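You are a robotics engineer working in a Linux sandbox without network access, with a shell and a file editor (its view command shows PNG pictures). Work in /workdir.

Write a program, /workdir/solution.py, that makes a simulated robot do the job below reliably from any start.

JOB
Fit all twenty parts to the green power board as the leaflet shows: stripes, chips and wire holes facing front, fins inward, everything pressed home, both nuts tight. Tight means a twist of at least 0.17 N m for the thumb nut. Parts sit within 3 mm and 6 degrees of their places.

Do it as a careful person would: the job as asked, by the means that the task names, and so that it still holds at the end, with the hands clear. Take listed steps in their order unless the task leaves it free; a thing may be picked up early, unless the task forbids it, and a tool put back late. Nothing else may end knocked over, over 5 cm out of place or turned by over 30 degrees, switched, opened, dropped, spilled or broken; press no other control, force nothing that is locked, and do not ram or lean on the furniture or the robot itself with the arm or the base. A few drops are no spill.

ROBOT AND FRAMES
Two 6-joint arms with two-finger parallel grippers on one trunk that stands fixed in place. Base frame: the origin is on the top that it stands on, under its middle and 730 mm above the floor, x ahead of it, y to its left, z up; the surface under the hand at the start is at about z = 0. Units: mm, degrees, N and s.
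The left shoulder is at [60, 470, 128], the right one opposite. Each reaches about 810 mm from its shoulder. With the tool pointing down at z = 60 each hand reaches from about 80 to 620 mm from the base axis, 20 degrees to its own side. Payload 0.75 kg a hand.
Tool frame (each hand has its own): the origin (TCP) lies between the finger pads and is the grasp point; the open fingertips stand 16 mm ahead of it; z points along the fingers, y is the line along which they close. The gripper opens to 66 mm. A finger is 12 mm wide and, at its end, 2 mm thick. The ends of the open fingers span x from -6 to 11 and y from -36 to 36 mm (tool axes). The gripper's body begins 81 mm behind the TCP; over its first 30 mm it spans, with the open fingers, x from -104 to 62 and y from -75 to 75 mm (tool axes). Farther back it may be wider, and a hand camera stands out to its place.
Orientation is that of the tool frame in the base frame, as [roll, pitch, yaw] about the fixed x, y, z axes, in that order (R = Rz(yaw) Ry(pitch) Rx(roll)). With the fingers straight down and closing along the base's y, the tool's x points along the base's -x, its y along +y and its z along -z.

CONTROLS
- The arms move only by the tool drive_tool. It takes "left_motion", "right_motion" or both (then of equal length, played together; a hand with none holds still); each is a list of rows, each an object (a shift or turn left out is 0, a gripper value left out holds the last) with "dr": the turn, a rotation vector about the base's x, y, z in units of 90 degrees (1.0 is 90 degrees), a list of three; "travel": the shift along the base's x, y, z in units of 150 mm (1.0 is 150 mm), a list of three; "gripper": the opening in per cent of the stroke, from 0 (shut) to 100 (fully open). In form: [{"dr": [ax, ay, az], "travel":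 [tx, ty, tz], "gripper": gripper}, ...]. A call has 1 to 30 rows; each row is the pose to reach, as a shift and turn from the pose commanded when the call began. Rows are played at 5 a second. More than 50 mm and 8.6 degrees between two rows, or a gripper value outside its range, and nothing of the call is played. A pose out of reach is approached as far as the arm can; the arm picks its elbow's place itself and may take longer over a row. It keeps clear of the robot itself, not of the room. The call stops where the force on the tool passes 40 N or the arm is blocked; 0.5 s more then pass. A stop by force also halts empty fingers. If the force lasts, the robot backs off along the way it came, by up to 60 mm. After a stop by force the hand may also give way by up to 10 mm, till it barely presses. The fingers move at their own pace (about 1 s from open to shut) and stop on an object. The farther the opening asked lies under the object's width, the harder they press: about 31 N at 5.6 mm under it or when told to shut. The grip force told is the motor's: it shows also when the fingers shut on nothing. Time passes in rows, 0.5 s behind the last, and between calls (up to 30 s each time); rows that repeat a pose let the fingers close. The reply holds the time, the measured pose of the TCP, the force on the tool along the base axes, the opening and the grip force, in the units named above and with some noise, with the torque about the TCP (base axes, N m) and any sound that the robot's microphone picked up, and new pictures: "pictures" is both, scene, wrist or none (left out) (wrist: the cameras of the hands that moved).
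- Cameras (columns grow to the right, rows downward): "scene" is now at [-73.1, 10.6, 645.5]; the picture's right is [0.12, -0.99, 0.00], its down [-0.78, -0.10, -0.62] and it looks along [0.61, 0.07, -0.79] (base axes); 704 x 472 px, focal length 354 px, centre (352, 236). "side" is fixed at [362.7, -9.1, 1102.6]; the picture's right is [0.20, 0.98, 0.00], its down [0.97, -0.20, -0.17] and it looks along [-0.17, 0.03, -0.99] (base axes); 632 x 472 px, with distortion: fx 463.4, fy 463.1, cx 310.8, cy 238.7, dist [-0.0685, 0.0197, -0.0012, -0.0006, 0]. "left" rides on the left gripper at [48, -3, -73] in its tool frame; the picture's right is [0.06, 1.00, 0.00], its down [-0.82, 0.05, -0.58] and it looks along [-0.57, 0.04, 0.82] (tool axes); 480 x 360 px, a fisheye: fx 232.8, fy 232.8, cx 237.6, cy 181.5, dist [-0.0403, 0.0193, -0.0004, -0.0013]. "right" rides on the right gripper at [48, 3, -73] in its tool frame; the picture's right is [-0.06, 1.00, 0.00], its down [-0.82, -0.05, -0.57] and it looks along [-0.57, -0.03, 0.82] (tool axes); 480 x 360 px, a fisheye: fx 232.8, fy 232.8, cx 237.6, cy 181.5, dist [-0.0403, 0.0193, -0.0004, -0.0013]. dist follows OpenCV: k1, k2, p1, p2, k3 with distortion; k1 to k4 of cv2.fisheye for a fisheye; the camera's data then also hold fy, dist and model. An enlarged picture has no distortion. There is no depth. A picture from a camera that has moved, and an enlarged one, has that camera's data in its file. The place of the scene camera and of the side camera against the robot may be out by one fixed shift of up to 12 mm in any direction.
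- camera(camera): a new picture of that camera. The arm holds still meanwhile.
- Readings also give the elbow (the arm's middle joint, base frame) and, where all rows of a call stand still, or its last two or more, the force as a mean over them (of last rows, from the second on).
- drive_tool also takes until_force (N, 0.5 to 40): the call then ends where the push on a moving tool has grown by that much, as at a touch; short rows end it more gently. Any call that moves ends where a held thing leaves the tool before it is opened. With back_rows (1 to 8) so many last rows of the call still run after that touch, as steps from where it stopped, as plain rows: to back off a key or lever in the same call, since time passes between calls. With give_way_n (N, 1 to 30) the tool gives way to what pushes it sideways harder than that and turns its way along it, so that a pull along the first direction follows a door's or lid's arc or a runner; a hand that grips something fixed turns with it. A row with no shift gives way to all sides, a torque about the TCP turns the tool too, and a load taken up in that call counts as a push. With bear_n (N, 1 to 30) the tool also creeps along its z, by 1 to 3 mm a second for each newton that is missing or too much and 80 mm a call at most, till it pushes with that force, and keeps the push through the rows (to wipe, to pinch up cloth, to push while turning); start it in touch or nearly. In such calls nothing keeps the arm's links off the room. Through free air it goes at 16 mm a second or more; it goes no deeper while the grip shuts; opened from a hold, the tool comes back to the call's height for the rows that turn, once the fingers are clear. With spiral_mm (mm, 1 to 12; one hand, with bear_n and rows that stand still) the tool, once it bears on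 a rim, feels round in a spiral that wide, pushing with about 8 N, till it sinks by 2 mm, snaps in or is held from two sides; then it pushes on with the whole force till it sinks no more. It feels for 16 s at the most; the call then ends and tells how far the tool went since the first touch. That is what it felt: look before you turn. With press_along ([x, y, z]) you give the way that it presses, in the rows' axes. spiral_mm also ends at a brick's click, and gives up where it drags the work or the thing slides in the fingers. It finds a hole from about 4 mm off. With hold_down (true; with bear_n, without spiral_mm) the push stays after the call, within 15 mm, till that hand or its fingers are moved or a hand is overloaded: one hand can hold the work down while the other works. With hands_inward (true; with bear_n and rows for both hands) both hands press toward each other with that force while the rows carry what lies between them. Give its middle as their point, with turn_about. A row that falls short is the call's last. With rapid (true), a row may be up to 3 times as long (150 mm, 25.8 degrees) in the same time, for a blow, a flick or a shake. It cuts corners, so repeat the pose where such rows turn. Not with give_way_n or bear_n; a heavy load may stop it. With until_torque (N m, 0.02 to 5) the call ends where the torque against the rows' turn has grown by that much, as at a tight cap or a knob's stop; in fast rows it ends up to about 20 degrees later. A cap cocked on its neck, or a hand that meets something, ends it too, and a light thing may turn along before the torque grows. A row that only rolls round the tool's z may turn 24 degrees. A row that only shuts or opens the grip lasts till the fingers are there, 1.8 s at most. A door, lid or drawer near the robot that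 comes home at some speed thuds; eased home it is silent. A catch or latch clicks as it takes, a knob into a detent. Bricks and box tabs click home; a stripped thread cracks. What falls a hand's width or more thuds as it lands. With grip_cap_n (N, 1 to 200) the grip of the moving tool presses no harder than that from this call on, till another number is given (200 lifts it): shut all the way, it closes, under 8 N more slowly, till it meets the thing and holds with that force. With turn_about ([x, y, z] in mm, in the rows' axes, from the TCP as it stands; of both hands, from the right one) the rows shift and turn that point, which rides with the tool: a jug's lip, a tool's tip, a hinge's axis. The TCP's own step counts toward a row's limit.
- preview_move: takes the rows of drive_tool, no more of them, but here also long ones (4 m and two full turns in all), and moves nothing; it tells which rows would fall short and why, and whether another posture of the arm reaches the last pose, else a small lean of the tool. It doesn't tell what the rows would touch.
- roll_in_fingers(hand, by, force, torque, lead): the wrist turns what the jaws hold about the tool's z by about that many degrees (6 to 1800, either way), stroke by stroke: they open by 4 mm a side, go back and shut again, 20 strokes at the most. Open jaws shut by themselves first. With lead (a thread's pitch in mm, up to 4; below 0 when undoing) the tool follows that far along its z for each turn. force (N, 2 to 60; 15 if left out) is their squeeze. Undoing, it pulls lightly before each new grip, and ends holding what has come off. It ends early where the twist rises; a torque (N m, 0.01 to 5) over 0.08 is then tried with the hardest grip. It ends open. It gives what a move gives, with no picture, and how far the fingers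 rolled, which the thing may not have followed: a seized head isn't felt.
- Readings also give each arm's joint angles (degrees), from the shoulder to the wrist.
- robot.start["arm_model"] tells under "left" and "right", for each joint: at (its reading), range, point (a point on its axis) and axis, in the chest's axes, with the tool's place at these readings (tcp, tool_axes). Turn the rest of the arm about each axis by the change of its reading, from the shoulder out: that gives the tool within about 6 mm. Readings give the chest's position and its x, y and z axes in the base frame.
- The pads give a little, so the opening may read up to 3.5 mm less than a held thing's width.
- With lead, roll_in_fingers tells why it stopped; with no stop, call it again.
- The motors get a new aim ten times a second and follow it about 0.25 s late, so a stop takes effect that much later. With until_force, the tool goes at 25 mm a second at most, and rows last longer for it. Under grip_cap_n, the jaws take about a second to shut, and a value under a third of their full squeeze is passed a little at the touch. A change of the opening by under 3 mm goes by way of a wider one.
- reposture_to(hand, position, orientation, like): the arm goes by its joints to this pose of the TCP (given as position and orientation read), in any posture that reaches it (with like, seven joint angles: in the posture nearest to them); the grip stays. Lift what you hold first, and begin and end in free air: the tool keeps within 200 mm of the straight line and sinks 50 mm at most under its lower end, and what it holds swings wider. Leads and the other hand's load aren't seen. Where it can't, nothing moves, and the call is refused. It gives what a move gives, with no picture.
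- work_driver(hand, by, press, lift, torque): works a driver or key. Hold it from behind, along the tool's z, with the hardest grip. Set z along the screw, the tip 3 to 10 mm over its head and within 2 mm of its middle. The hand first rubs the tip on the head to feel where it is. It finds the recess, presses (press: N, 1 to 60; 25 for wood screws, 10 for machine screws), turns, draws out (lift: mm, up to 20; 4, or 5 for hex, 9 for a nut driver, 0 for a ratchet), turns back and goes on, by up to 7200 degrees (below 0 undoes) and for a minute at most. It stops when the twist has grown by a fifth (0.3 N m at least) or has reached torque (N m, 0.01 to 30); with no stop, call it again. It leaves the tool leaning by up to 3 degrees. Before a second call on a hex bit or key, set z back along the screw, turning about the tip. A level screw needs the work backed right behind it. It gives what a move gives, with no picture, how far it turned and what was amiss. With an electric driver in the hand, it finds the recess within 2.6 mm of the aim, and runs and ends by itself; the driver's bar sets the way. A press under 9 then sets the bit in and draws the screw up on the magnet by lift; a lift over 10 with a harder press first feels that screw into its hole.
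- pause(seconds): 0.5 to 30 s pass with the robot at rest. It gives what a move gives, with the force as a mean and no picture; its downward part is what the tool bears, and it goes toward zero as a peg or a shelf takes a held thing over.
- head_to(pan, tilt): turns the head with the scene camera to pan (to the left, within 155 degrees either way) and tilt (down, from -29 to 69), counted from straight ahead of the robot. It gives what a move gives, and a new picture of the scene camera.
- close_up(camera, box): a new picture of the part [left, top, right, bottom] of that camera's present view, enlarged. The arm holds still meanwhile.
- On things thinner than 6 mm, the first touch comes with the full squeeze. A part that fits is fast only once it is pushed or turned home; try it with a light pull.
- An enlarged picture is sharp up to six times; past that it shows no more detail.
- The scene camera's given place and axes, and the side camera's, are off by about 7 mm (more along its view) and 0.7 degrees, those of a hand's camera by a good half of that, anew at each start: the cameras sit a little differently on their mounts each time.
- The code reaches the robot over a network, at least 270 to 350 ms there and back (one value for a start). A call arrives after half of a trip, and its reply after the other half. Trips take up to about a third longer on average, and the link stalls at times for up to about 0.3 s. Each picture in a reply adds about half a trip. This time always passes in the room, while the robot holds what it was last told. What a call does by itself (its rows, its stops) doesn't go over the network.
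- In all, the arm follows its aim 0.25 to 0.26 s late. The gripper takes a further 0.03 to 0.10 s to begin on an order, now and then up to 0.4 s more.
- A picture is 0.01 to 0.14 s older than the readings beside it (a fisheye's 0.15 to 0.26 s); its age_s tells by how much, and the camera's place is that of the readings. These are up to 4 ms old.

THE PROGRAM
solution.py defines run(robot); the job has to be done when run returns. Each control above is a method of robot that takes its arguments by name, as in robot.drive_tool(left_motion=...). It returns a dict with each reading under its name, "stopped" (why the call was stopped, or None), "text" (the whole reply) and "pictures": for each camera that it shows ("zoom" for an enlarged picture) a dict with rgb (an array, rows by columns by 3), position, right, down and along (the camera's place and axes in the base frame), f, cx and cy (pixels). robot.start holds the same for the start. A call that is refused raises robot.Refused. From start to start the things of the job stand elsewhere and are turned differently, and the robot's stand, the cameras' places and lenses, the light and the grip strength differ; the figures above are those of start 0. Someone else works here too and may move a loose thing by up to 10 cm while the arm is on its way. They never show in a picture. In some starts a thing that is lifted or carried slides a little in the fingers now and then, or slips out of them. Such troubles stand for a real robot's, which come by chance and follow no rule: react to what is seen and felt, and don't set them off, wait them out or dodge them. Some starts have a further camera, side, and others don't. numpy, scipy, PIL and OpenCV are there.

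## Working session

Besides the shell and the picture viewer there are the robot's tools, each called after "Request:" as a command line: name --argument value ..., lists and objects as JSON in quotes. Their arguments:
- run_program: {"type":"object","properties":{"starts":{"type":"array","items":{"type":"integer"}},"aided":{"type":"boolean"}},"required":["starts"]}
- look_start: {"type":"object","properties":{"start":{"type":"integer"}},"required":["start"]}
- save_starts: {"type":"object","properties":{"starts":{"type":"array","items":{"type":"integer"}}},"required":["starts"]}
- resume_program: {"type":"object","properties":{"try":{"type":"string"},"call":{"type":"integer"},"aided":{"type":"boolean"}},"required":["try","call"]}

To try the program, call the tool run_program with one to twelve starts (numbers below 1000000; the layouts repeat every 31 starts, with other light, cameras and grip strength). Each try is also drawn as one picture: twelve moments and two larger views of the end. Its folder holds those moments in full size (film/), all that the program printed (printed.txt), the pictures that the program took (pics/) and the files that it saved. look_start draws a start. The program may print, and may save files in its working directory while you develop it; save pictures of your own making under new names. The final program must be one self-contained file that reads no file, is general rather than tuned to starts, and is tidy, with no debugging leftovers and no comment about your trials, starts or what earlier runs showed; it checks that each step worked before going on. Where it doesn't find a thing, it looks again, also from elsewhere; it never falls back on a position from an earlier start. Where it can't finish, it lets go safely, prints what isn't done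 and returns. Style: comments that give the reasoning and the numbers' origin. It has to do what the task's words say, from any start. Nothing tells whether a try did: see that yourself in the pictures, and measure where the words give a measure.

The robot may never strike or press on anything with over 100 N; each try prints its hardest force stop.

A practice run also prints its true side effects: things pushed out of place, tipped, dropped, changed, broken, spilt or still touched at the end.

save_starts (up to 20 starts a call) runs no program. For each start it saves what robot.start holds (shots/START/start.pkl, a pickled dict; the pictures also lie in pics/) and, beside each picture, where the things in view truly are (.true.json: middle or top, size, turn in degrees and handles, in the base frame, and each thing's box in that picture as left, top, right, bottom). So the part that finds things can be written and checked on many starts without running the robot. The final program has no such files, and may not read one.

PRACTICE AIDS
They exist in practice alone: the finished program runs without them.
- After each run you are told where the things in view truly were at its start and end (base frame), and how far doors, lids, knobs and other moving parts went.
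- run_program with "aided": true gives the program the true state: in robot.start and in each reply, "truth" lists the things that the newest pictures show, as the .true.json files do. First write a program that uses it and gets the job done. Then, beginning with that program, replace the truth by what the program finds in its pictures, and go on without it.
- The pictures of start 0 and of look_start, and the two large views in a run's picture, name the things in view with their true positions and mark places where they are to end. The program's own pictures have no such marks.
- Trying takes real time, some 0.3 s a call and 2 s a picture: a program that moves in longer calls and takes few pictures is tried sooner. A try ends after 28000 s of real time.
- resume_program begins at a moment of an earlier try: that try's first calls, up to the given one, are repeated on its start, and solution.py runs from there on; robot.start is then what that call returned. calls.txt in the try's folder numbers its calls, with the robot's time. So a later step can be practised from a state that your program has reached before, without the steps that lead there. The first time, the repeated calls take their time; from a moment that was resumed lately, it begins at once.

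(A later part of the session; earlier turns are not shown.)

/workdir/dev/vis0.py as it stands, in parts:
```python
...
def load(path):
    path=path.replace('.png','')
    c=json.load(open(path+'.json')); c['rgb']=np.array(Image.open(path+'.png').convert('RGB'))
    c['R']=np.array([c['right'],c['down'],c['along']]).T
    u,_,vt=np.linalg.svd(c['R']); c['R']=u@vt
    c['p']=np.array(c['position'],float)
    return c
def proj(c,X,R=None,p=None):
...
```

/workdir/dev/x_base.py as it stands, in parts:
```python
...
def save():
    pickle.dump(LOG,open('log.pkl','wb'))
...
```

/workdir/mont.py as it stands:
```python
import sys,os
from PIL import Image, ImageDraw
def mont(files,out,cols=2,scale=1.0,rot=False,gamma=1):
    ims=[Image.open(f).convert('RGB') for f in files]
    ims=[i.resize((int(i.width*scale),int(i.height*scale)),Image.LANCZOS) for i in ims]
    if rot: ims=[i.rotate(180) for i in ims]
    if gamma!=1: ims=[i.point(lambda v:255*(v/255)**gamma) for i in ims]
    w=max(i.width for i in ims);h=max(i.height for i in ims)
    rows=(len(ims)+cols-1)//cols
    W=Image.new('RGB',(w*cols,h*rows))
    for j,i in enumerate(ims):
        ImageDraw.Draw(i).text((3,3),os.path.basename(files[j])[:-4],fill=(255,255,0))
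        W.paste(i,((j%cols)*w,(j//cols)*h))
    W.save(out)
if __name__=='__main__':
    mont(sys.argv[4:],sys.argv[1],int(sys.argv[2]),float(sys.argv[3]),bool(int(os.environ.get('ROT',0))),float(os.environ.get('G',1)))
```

View /workdir/tmp/a.png

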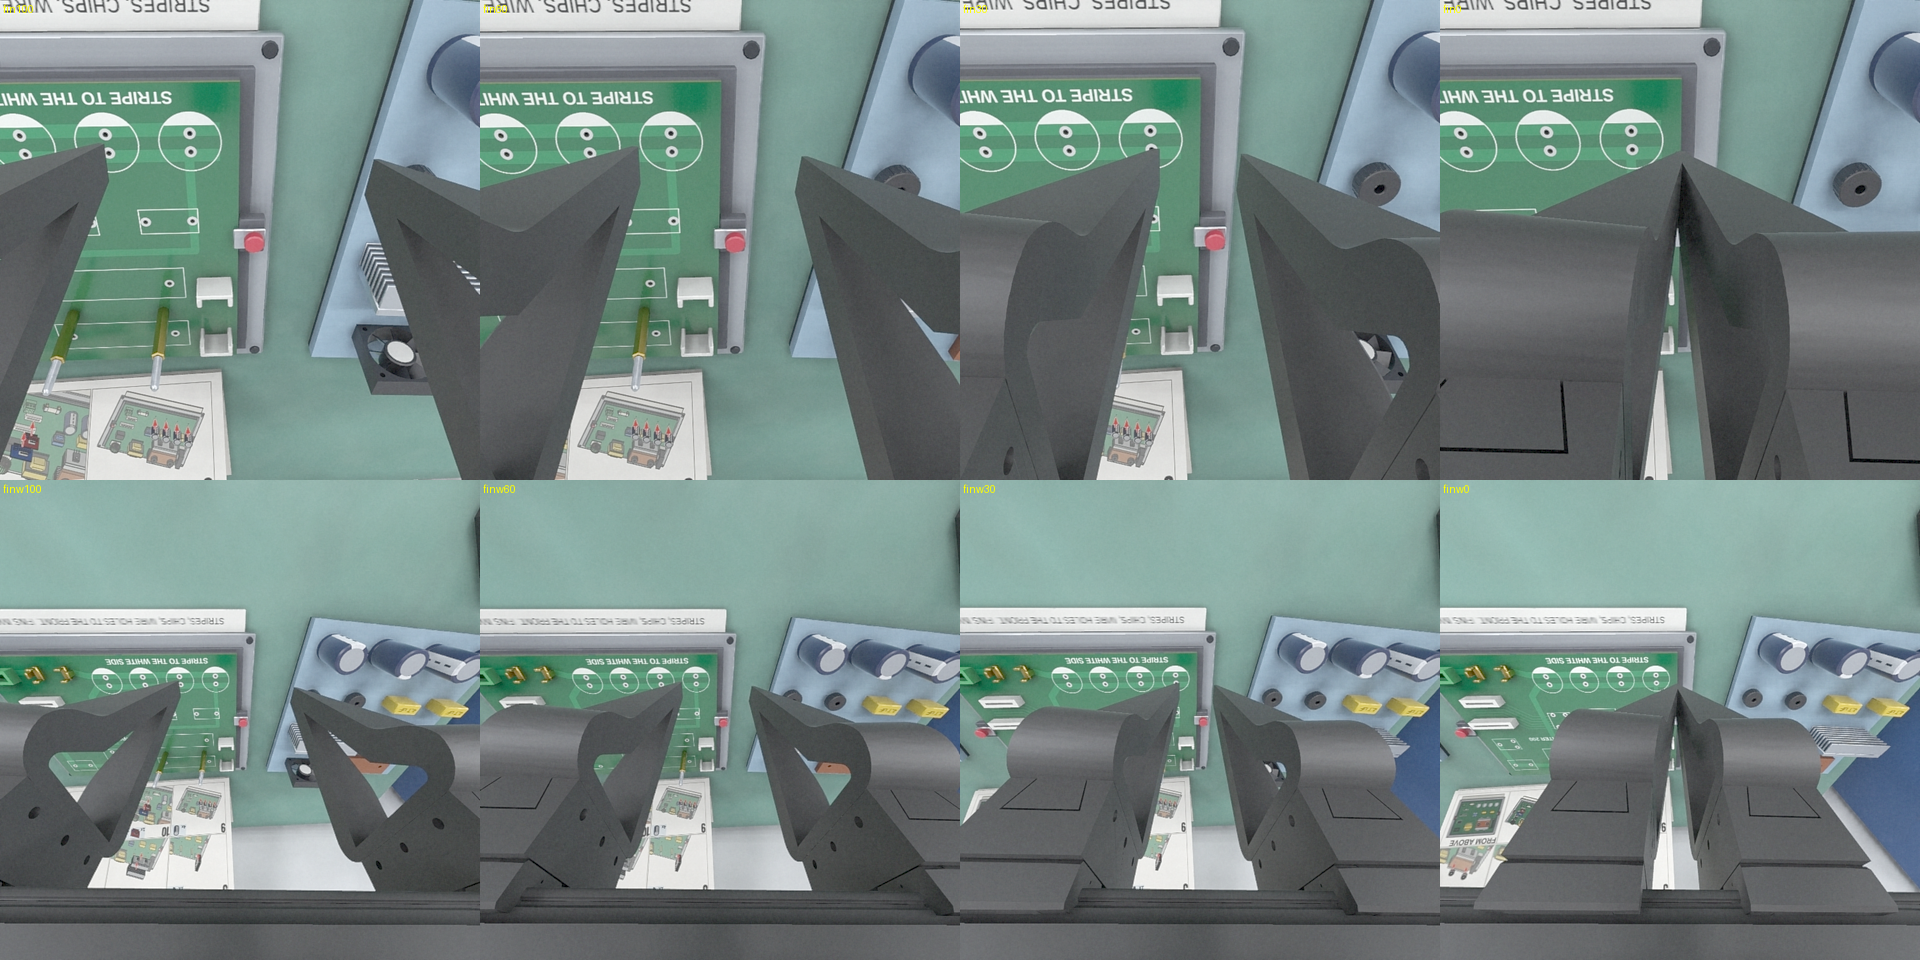

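View /workdir/tmp/b.png

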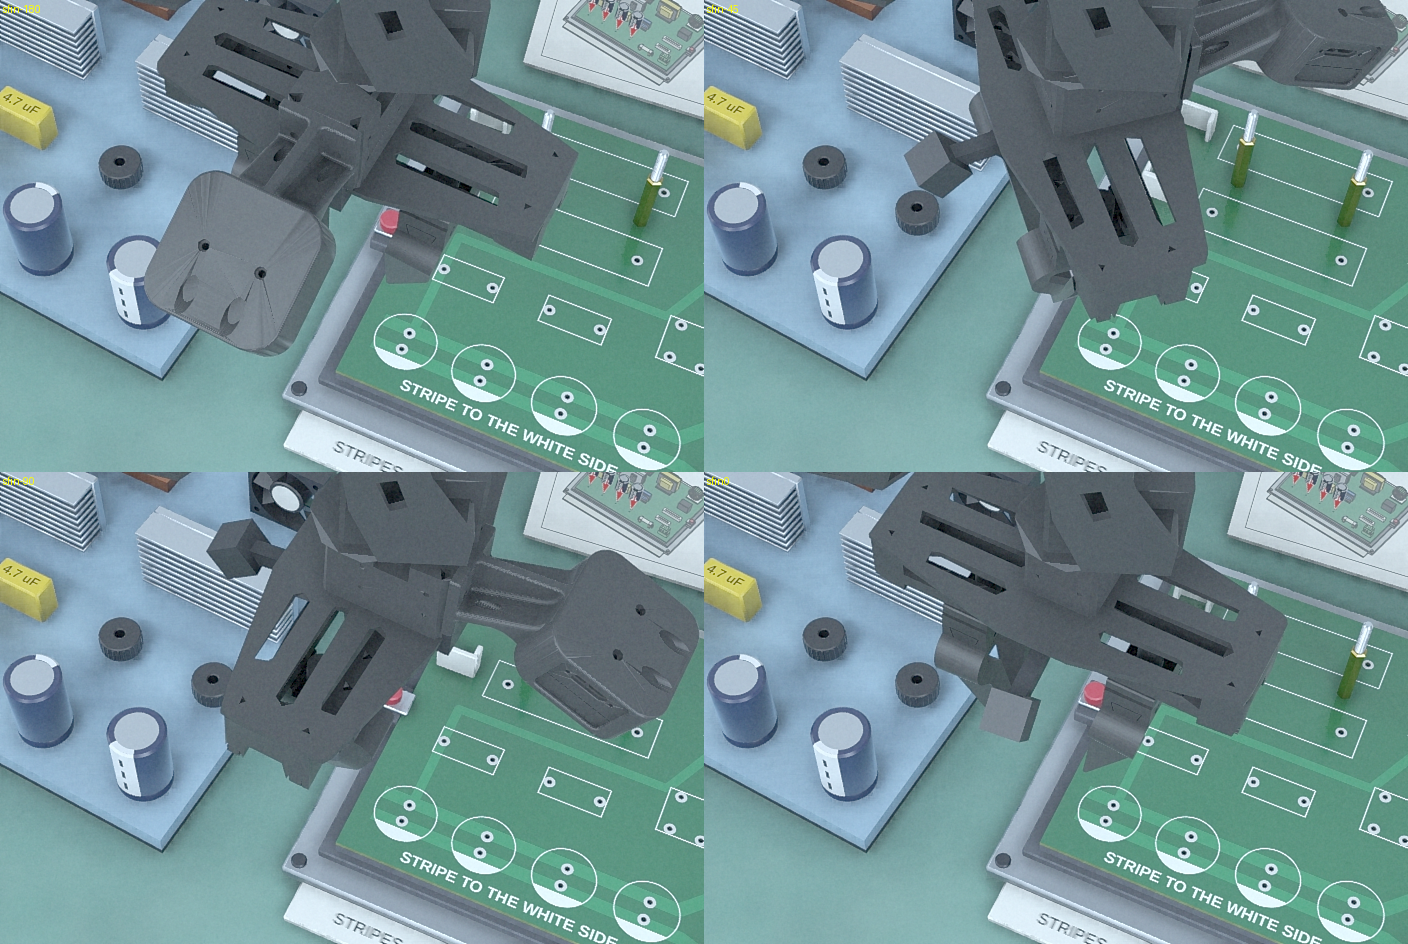

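```bash
cd /workdir; cat > tmp/t5.py <<'EOF'
import sys; sys.path.insert(0,'dev')
from vis0 import *
np.set_printoptions(precision=2,suppress=True,linewidth=170)
ims=[]
for g in (100,60,30,0):
    c=load(f'runs/008_start2/fin{g}'); r=c['read']; R=Rot.from_euler('xyz',r['left_orientation'],degrees=True).as_matrix()
    print(g,r['left_opening'],c['f'],c['cx'],c['cy'],R.T@(c['p']-r['left_position']))
    im=(255*(c['rgb']/255)**.5).astype(np.uint8)
    ims.append(cv2.resize(im[130:230,70:410],None,fx=4,fy=4,interpolation=cv2.INTER_CUBIC))
print(R.T@c['R'])
Image.fromarray(np.vstack(ims[:3])).save('tmp/a.png')
EOF
python3 tmp/t5.py; cd runs/008_start2;  ROT=1 G=.75 python3 ../../mont.py ../../tmp/b.png 4 1 guide_*.png post_*.png clips_*.png slots_*.png
```

```text
100 66.0 419.3 233.5 243.8 [ 47.78  -3.83 -73.14]
60 40.0 419.3 233.5 243.8 [ 47.49  -3.85 -73.23]
30 20.0 419.3 233.5 243.8 [ 47.32  -3.71 -73.3 ]
0 0.0 419.3 233.5 243.8 [ 47.36  -3.63 -73.32]
[[ 0.06 -0.82 -0.57]
 [ 1.    0.05  0.03]
 [ 0.   -0.58  0.82]]
```

View /workdir/tmp/a.png

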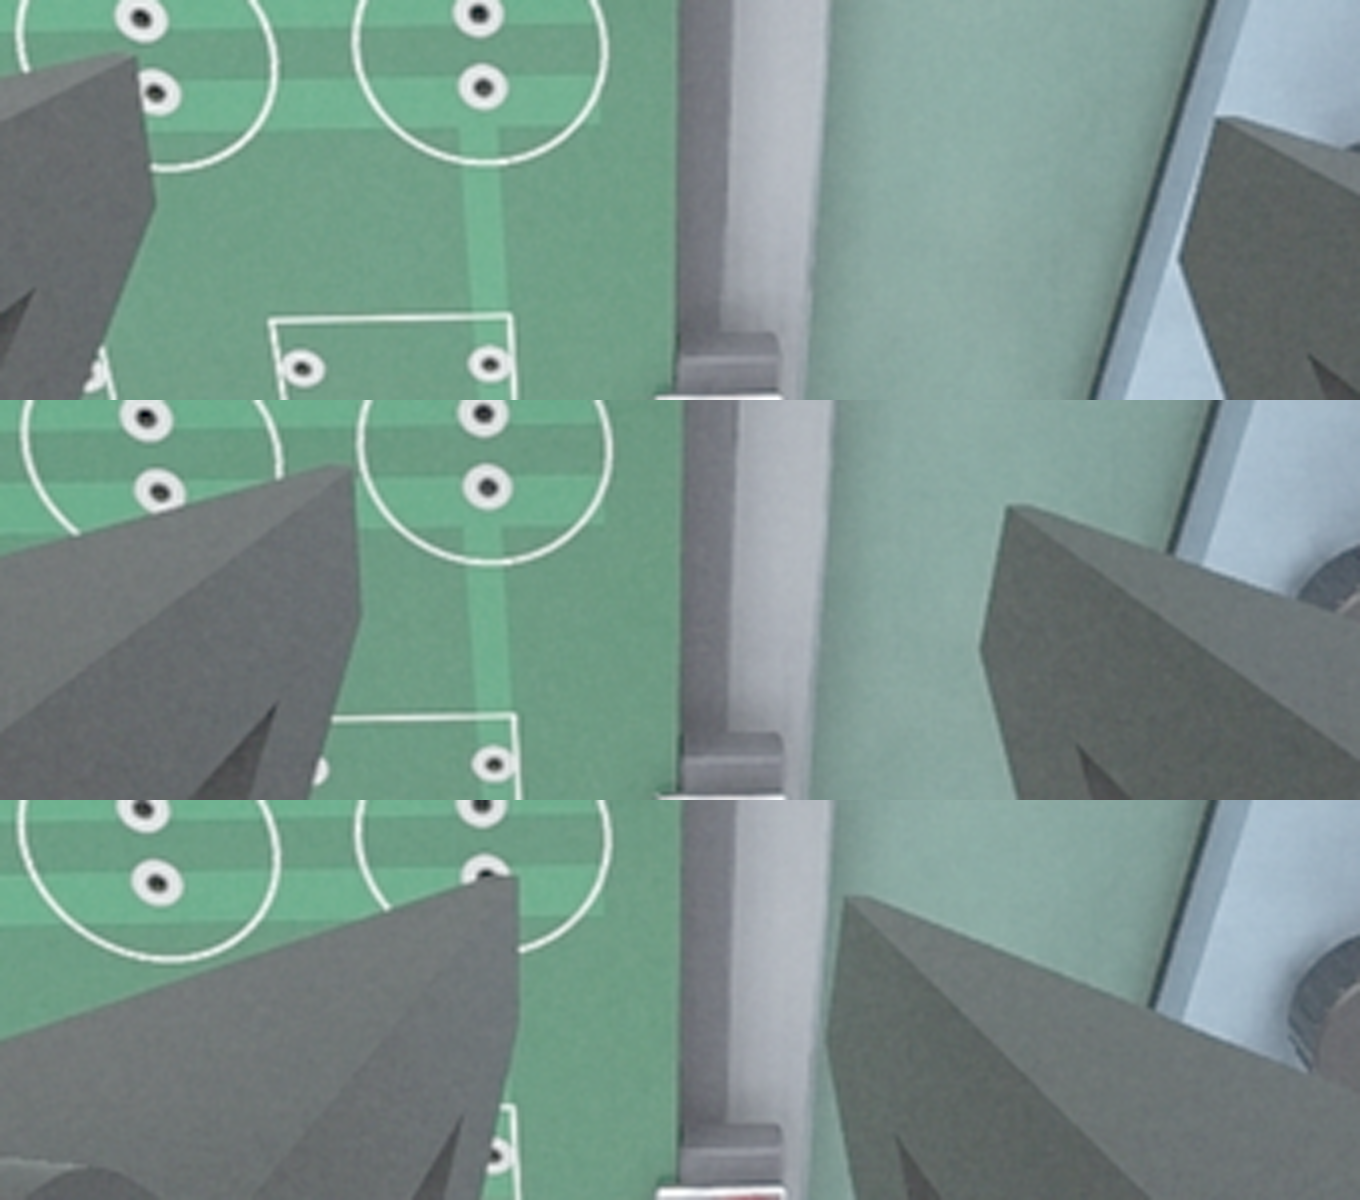

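View /workdir/tmp/b.png

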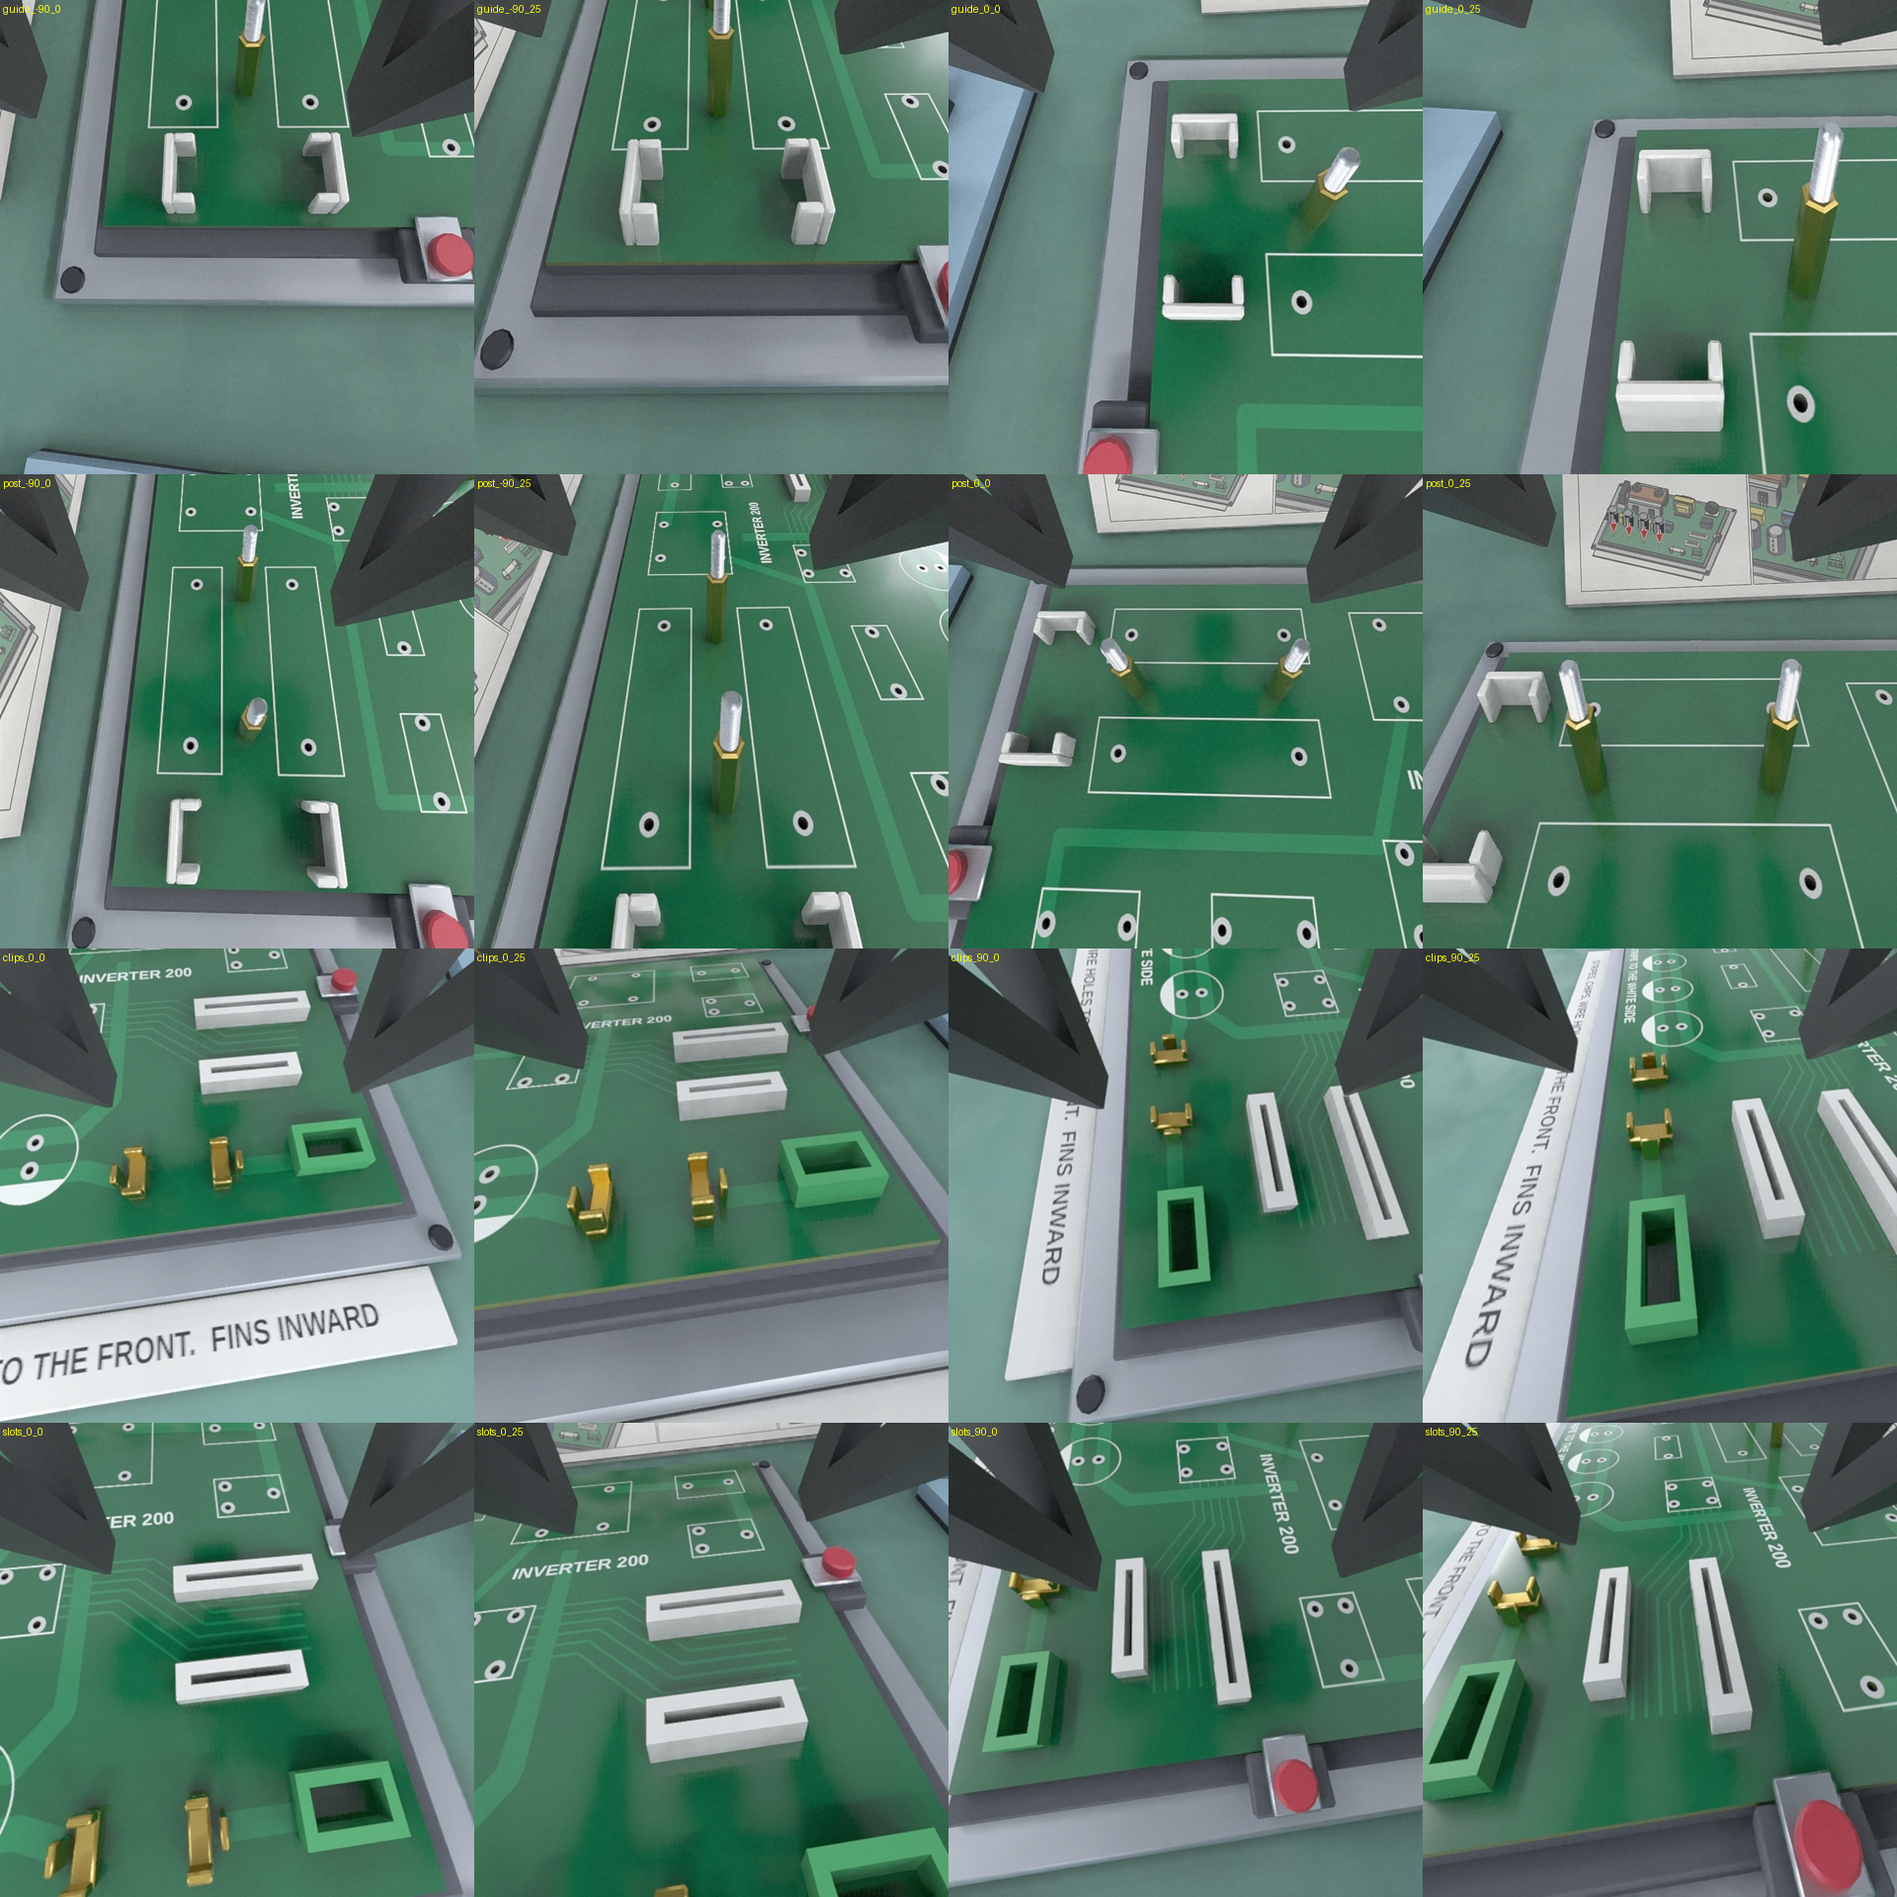

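```bash
cd /workdir; cat > tmp/t5.py <<'EOF'
import sys; sys.path.insert(0,'dev')
from vis0 import *
np.set_printoptions(precision=2,suppress=True,linewidth=170)
C={}
for n in ('fin100','fin60','fin30','fin0','finw100','finw60','finw30','finw0'):
    c=load(f'runs/008_start2/{n}'); r=c['read']; R=Rot.from_euler('xyz',r['left_orientation'],degrees=True).as_matrix()
    c['o']=r['left_opening']; C[n]=c
    if n=='fin100': Rc=R.T@c['R']
    c['R']=Rc; c['p']=np.array([47.6,-3.7,-73.2])
def tri(obs,name):
    def res(x): return np.concatenate([proj(C[n],[x[0],s*(C[n]['o']/2+x[1])+x[3],x[2]])-uv for n,s,uv in obs])
    r=least_squares(res,[0,0,0,0]); print(name,r.x,np.abs(r.fun).max())
f=lambda u,v:np.array([70+u/4,130+v/4])
tri([('fin100',-1,f(136,57)),('fin100',1,f(1216,119)),('fin60',-1,f(353,67)),('fin60',1,f(1006,106)),('fin30',-1,f(517,78)),('fin30',1,f(845,97))],'top')
tri([('fin100',-1,f(156,204)),('fin100',1,f(1178,260)),('fin60',-1,f(361,213)),('fin60',1,f(979,249)),('fin30',-1,f(519,224)),('fin30',1,f(826,241))],'low')
tri([('fin100',-1,f(35,288)),('fin100',1,f(1307,352)),('fin60',-1,f(277,303)),('fin60',1,f(1075,343)),('fin30',-1,f(462,318)),('fin30',1,f(895,333))],'apex')
ims=[]
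for n in ('finw100','finw60','finw30'):
    im=(255*(C[n]['rgb']/255)**.5).astype(np.uint8); im=cv2.resize(im[190:420],None,fx=3,fy=3,interpolation=cv2.INTER_CUBIC); ims.append(im)
Image.fromarray(np.vstack(ims[:2])).save('tmp/a.png')
pickle=__import__('pickle'); pickle.dump(C,open('tmp/fin.pkl','wb'))
EOF
python3 tmp/t5.py
```

```text
top [ 7.21  0.01 23.42  0.31] 0.5859237751416799
low [-2.5  -0.12 23.12  0.36] 0.6817467483771509
apex [0.87 1.86 5.99 0.37] 1.4779795734739878
```

View /workdir/tmp/a.png

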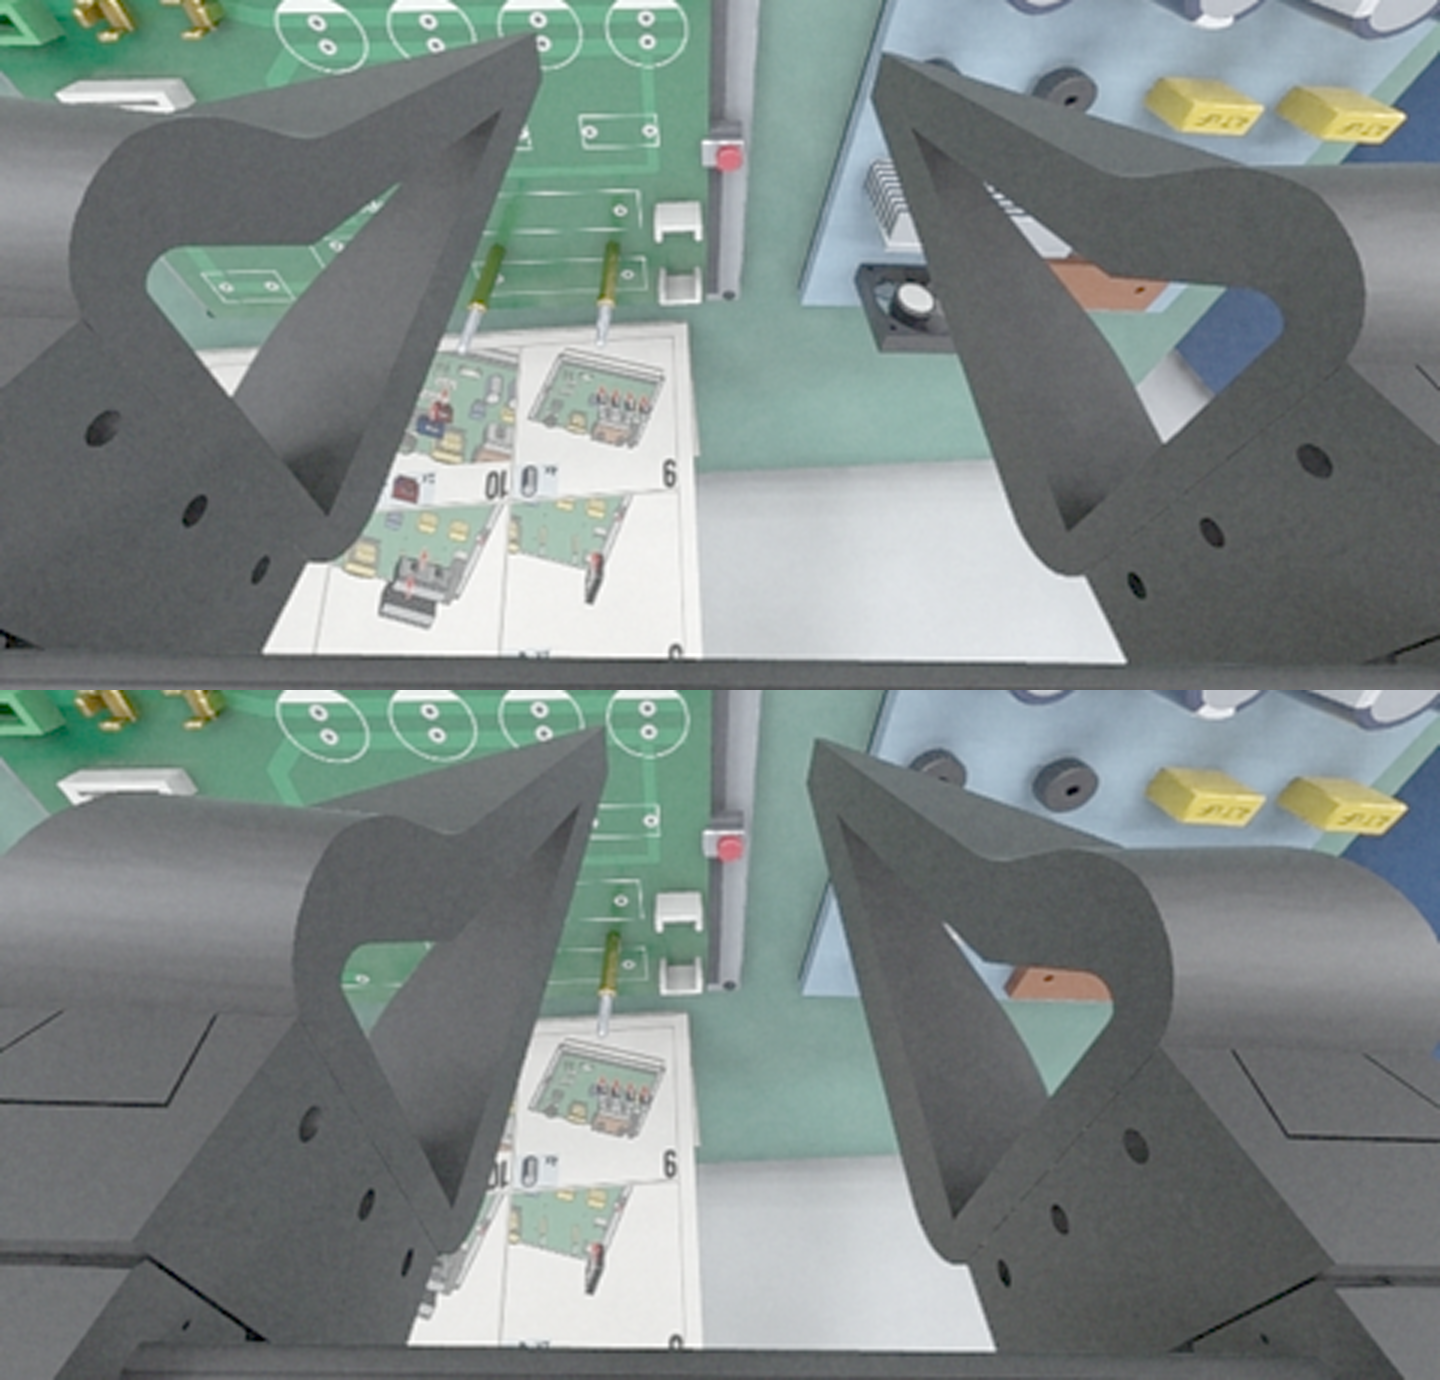

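```bash
cd /workdir; ls; ls dev runs; cat dev/vis0.py; cat dev/x_base.py; cat dev/kin0.py; cat mont.py
```

```text
dev
mont.py
pics
runs
shots
solution.py
start0
tmp
dev:
kin0.py
plot.py
vis0.py
x_base.py

runs:
002_start1
003_start1
004_start1
005_start1
006_start1
006_start2
007_start1
007_start10
007_start2
007_start3
007_start5
007_start7
008_start10
008_start2
008_start5
import numpy as np, json, cv2
from PIL import Image
from scipy.spatial.transform import Rotation as Rot
from scipy.optimize import least_squares
def load(path):
    path=path.replace('.png','')
    c=json.load(open(path+'.json')); c['rgb']=np.array(Image.open(path+'.png').convert('RGB'))
    c['R']=np.array([c['right'],c['down'],c['along']]).T
    u,_,vt=np.linalg.svd(c['R']); c['R']=u@vt
    c['p']=np.array(c['position'],float)
    return c
def proj(c,X,R=None,p=None):
    R=c['R'] if R is None else R; p=c['p'] if p is None else p
    q=(np.asarray(X,float)-p)@R
    x=q[...,0]/q[...,2];y=q[...,1]/q[...,2]
    if c.get('model')=='fisheye':
        r=np.hypot(q[...,0],q[...,1])+1e-12; th=np.arctan2(r,q[...,2]); k=c['dist']
        td=th*(1+k[0]*th**2+k[1]*th**4+k[2]*th**6+k[3]*th**8)
        x=q[...,0]/r*td;y=q[...,1]/r*td
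    elif c.get('model')=='radial':
        k1,k2,p1,p2,k3=c['dist']; r2=x*x+y*y; s=1+k1*r2+k2*r2*r2+k3*r2**3
        x,y=x*s+2*p1*x*y+p2*(r2+2*x*x),y*s+p1*(r2+2*y*y)+2*p2*x*y
    return np.stack([c['f']*x+c['cx'],c.get('fy',c['f'])*y+c['cy']],-1)
def back(c,uv,z,R=None,p=None):
    R=c['R'] if R is None else R; p=c['p'] if p is None else p
    uv=np.asarray(uv,float)
    d=np.stack([(uv[...,0]-c['cx'])/c['f'],(uv[...,1]-c['cy'])/c['f'],np.ones(uv.shape[:-1])],-1)@R.T
    return p+d*((z-p[2])/d[...,2])[...,None]
def ortho(c,x0,x1,y0,y1,z,res,R=None,p=None):
    xs=np.arange(x1,x0,-res);ys=np.arange(y1,y0,-res)
    X,Y=np.meshgrid(xs,ys,indexing='ij')
    uv=proj(c,np.stack([X,Y,np.full_like(X,z)],-1),R,p).astype(np.float32)-0.5
    return cv2.remap(c['rgb'],uv[...,0],uv[...,1],cv2.INTER_CUBIC)
def pads(c):
    g=c['rgb'].astype(np.float32).min(2)
    m=(g>0.5*np.percentile(g,99.5)).astype(np.uint8)
    cs,h=cv2.findContours(m,cv2.RETR_CCOMP,cv2.CHAIN_APPROX_NONE)
    out=[]
    for k,cc in enumerate(cs):
        if h[0][k][3]>=0 and len(cc)>=8:
            par=cs[h[0][k][3]]
            a=cv2.contourArea(cc);A=cv2.contourArea(par)
            if 2<A/max(a,1)<9:
                M=cv2.moments(cc);u,v=M['m10']/M['m00'],M['m01']/M['m00']
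                r=np.sqrt(a/np.pi)*1.45
                yy,xx=np.mgrid[:g.shape[0],:g.shape[1]]
                for _ in range(3):
                    w=(np.hypot(xx-u,yy-v)<r); top=np.percentile(g[w],75)
                    W=w*np.clip(top*.8-g,0,None); u,v=(W*xx).sum()/W.sum(),(W*yy).sum()/W.sum()
                if g[int(round(v)),int(round(u))]<.4*top: out.append((u+.5,v+.5,np.sqrt(a/np.pi),np.sqrt(A/np.pi)))
    return np.array(out)
import numpy as np, pickle, time
from scipy.spatial.transform import Rotation as Rot
LOG=[]
class X:
    def __init__(s,robot):
        s.robot=robot; s.last=robot.start; s.n=0
    def call(s,name,**kw):
        r=getattr(s.robot,name)(**kw); s.n+=1
        if 'left_position' in r: s.last=r
        LOG.append((s.n,name,kw,{k:v for k,v in r.items() if k!='pictures'},{c:{a:b for a,b in p.items() if a!='rgb'} for c,p in (r.get('pictures') or {}).items()}))
        return r
    def pose(s,h):
        return np.array(s.last[h+'_position']),Rot.from_euler('xyz',s.last[h+'_orientation'],degrees=True)
    def rel(s,h,d,rv=(0,0,0),grip=None,step=30,astep=7,hold=1,**kw):
        d=np.array(d,float);rv=np.array(rv,float)
        n=int(max(1,np.ceil(np.linalg.norm(d)/step),np.ceil(np.linalg.norm(rv)/astep)))
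        rows=[]
        for i in list(range(1,n+1))+[n]*hold:
            row={'travel':(d*i/n/150).tolist(),'dr':(rv*i/n/90).tolist()}
            if grip is not None: row['gripper']=grip
            rows.append(row)
        return s.call('drive_tool',**{h+'_motion':rows},**kw)
    def go(s,h,p,R,it=1,**kw):
        for _ in range(it):
            p0,R0=s.pose(h)
            r=s.rel(h,np.array(p)-p0,(R*R0.inv()).as_rotvec(degrees=True),**kw)
        return r
    def show(s,h,tag=''):
        L=s.last
        print(s.n,tag,L['time_s'],L[h+'_position'],L[h+'_orientation'],'F',L[h+'_force'],'T',L[h+'_ft_torque'],'o',L[h+'_opening'],L[h+'_gripper_force'],L['stopped'])
def down(yaw=0):
    return Rot.from_euler('xyz',[180,0,180+yaw],degrees=True)
def save():
    pickle.dump(LOG,open('log.pkl','wb'))
def fproj(c,Xw):
    R=np.array([c['right'],c['down'],c['along']]).T
    q=(np.asarray(Xw,float)-c['position'])@R
    r=np.hypot(q[0],q[1])+1e-12; th=np.arctan2(r,q[2]); k=c['dist']
    td=th*(1+k[0]*th**2+k[1]*th**4+k[2]*th**6+k[3]*th**8)
    return np.array([c['f']*q[0]/r*td+c['cx'],c['f']*q[1]/r*td+c['cy']])
def handcam(x,h):
    c=dict(x.robot.start['pictures'][h]); s=x.robot.start
    R0=Rot.from_euler('xyz',s[h+'_orientation'],degrees=True); p,R=x.pose(h); D=R*R0.inv()
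    c['position']=p+D.apply(c['position']-np.array(s[h+'_position']))
    for k in ('right','down','along'): c[k]=D.apply(c[k])
    return c
def snap(x,h,name,box):
    from PIL import Image
    import json
    box=[int(max(0,box[0])),int(max(0,box[1])),int(min(480 if h!='scene' else 704,box[2])),int(min(360 if h!='scene' else 472,box[3]))]
    z=x.call('close_up',camera=h,box=box)['pictures']['zoom']
    Image.fromarray(z['rgb']).save(name+'.png')
    d={k:(v.tolist() if hasattr(v,'tolist') else v) for k,v in z.items() if k!='rgb'}
    d['read']={k:v for k,v in x.last.items() if k.startswith(('left','right'))}; d['hand']=h
    json.dump(d,open(name+'.json','w'))
import numpy as np
from scipy.spatial.transform import Rotation as Rot
J6=[0,1,3,4,5,6]
class Kin:
    def __init__(s,start,h):
        m=start['arm_model'][h]; o=np.array(start['chest position'])
        s.q0=np.radians(np.array(m['at'])[J6]); s.P=np.array(m['point'])[J6]+o; s.A=np.array(m['axis'])[J6]
        s.A/=np.linalg.norm(s.A,axis=1)[:,None]
        s.p=np.array(m['tcp'])+o; s.R=Rot.from_matrix(np.array(m['tool_axes']).T).as_matrix()
    def fk(s,q):
        R=np.eye(3);t=np.zeros(3);ax=[];pt=[]
        for j in range(6):
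            ax.append(R@s.A[j]);pt.append(R@s.P[j]+t)
            Q=Rot.from_rotvec(s.A[j]*(q[j]-s.q0[j])).as_matrix()
            t=t+R@(s.P[j]-Q@s.P[j]);R=R@Q
        p=R@s.p+t; ax=np.array(ax)
        return p,R@s.R,np.r_[np.cross(ax,p-np.array(pt)).T,ax.T]
    def ik(s,p,R,q):
        q=np.array(q,float)
        for _ in range(30):
            p0,R0,J=s.fk(q); e=np.r_[p-p0,Rot.from_matrix(R@R0.T).as_rotvec()]
            d=np.linalg.solve(J,e); q+=d*min(1,.3/np.abs(d).max())
            if np.abs(d).max()<1e-7: break
        return q
import sys,os
from PIL import Image, ImageDraw
def mont(files,out,cols=2,scale=1.0,rot=False,gamma=1):
    ims=[Image.open(f).convert('RGB') for f in files]
    ims=[i.resize((int(i.width*scale),int(i.height*scale)),Image.LANCZOS) for i in ims]
    if rot: ims=[i.rotate(180) for i in ims]
    if gamma!=1: ims=[i.point(lambda v:255*(v/255)**gamma) for i in ims]
    w=max(i.width for i in ims);h=max(i.height for i in ims)
    rows=(len(ims)+cols-1)//cols
    W=Image.new('RGB',(w*cols,h*rows))
    for j,i in enumerate(ims):
        ImageDraw.Draw(i).text((3,3),os.path.basename(files[j])[:-4],fill=(255,255,0))
        W.paste(i,((j%cols)*w,(j//cols)*h))
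    W.save(out)
if __name__=='__main__':
    mont(sys.argv[4:],sys.argv[1],int(sys.argv[2]),float(sys.argv[3]),bool(int(os.environ.get('ROT',0))),float(os.environ.get('G',1)))
```

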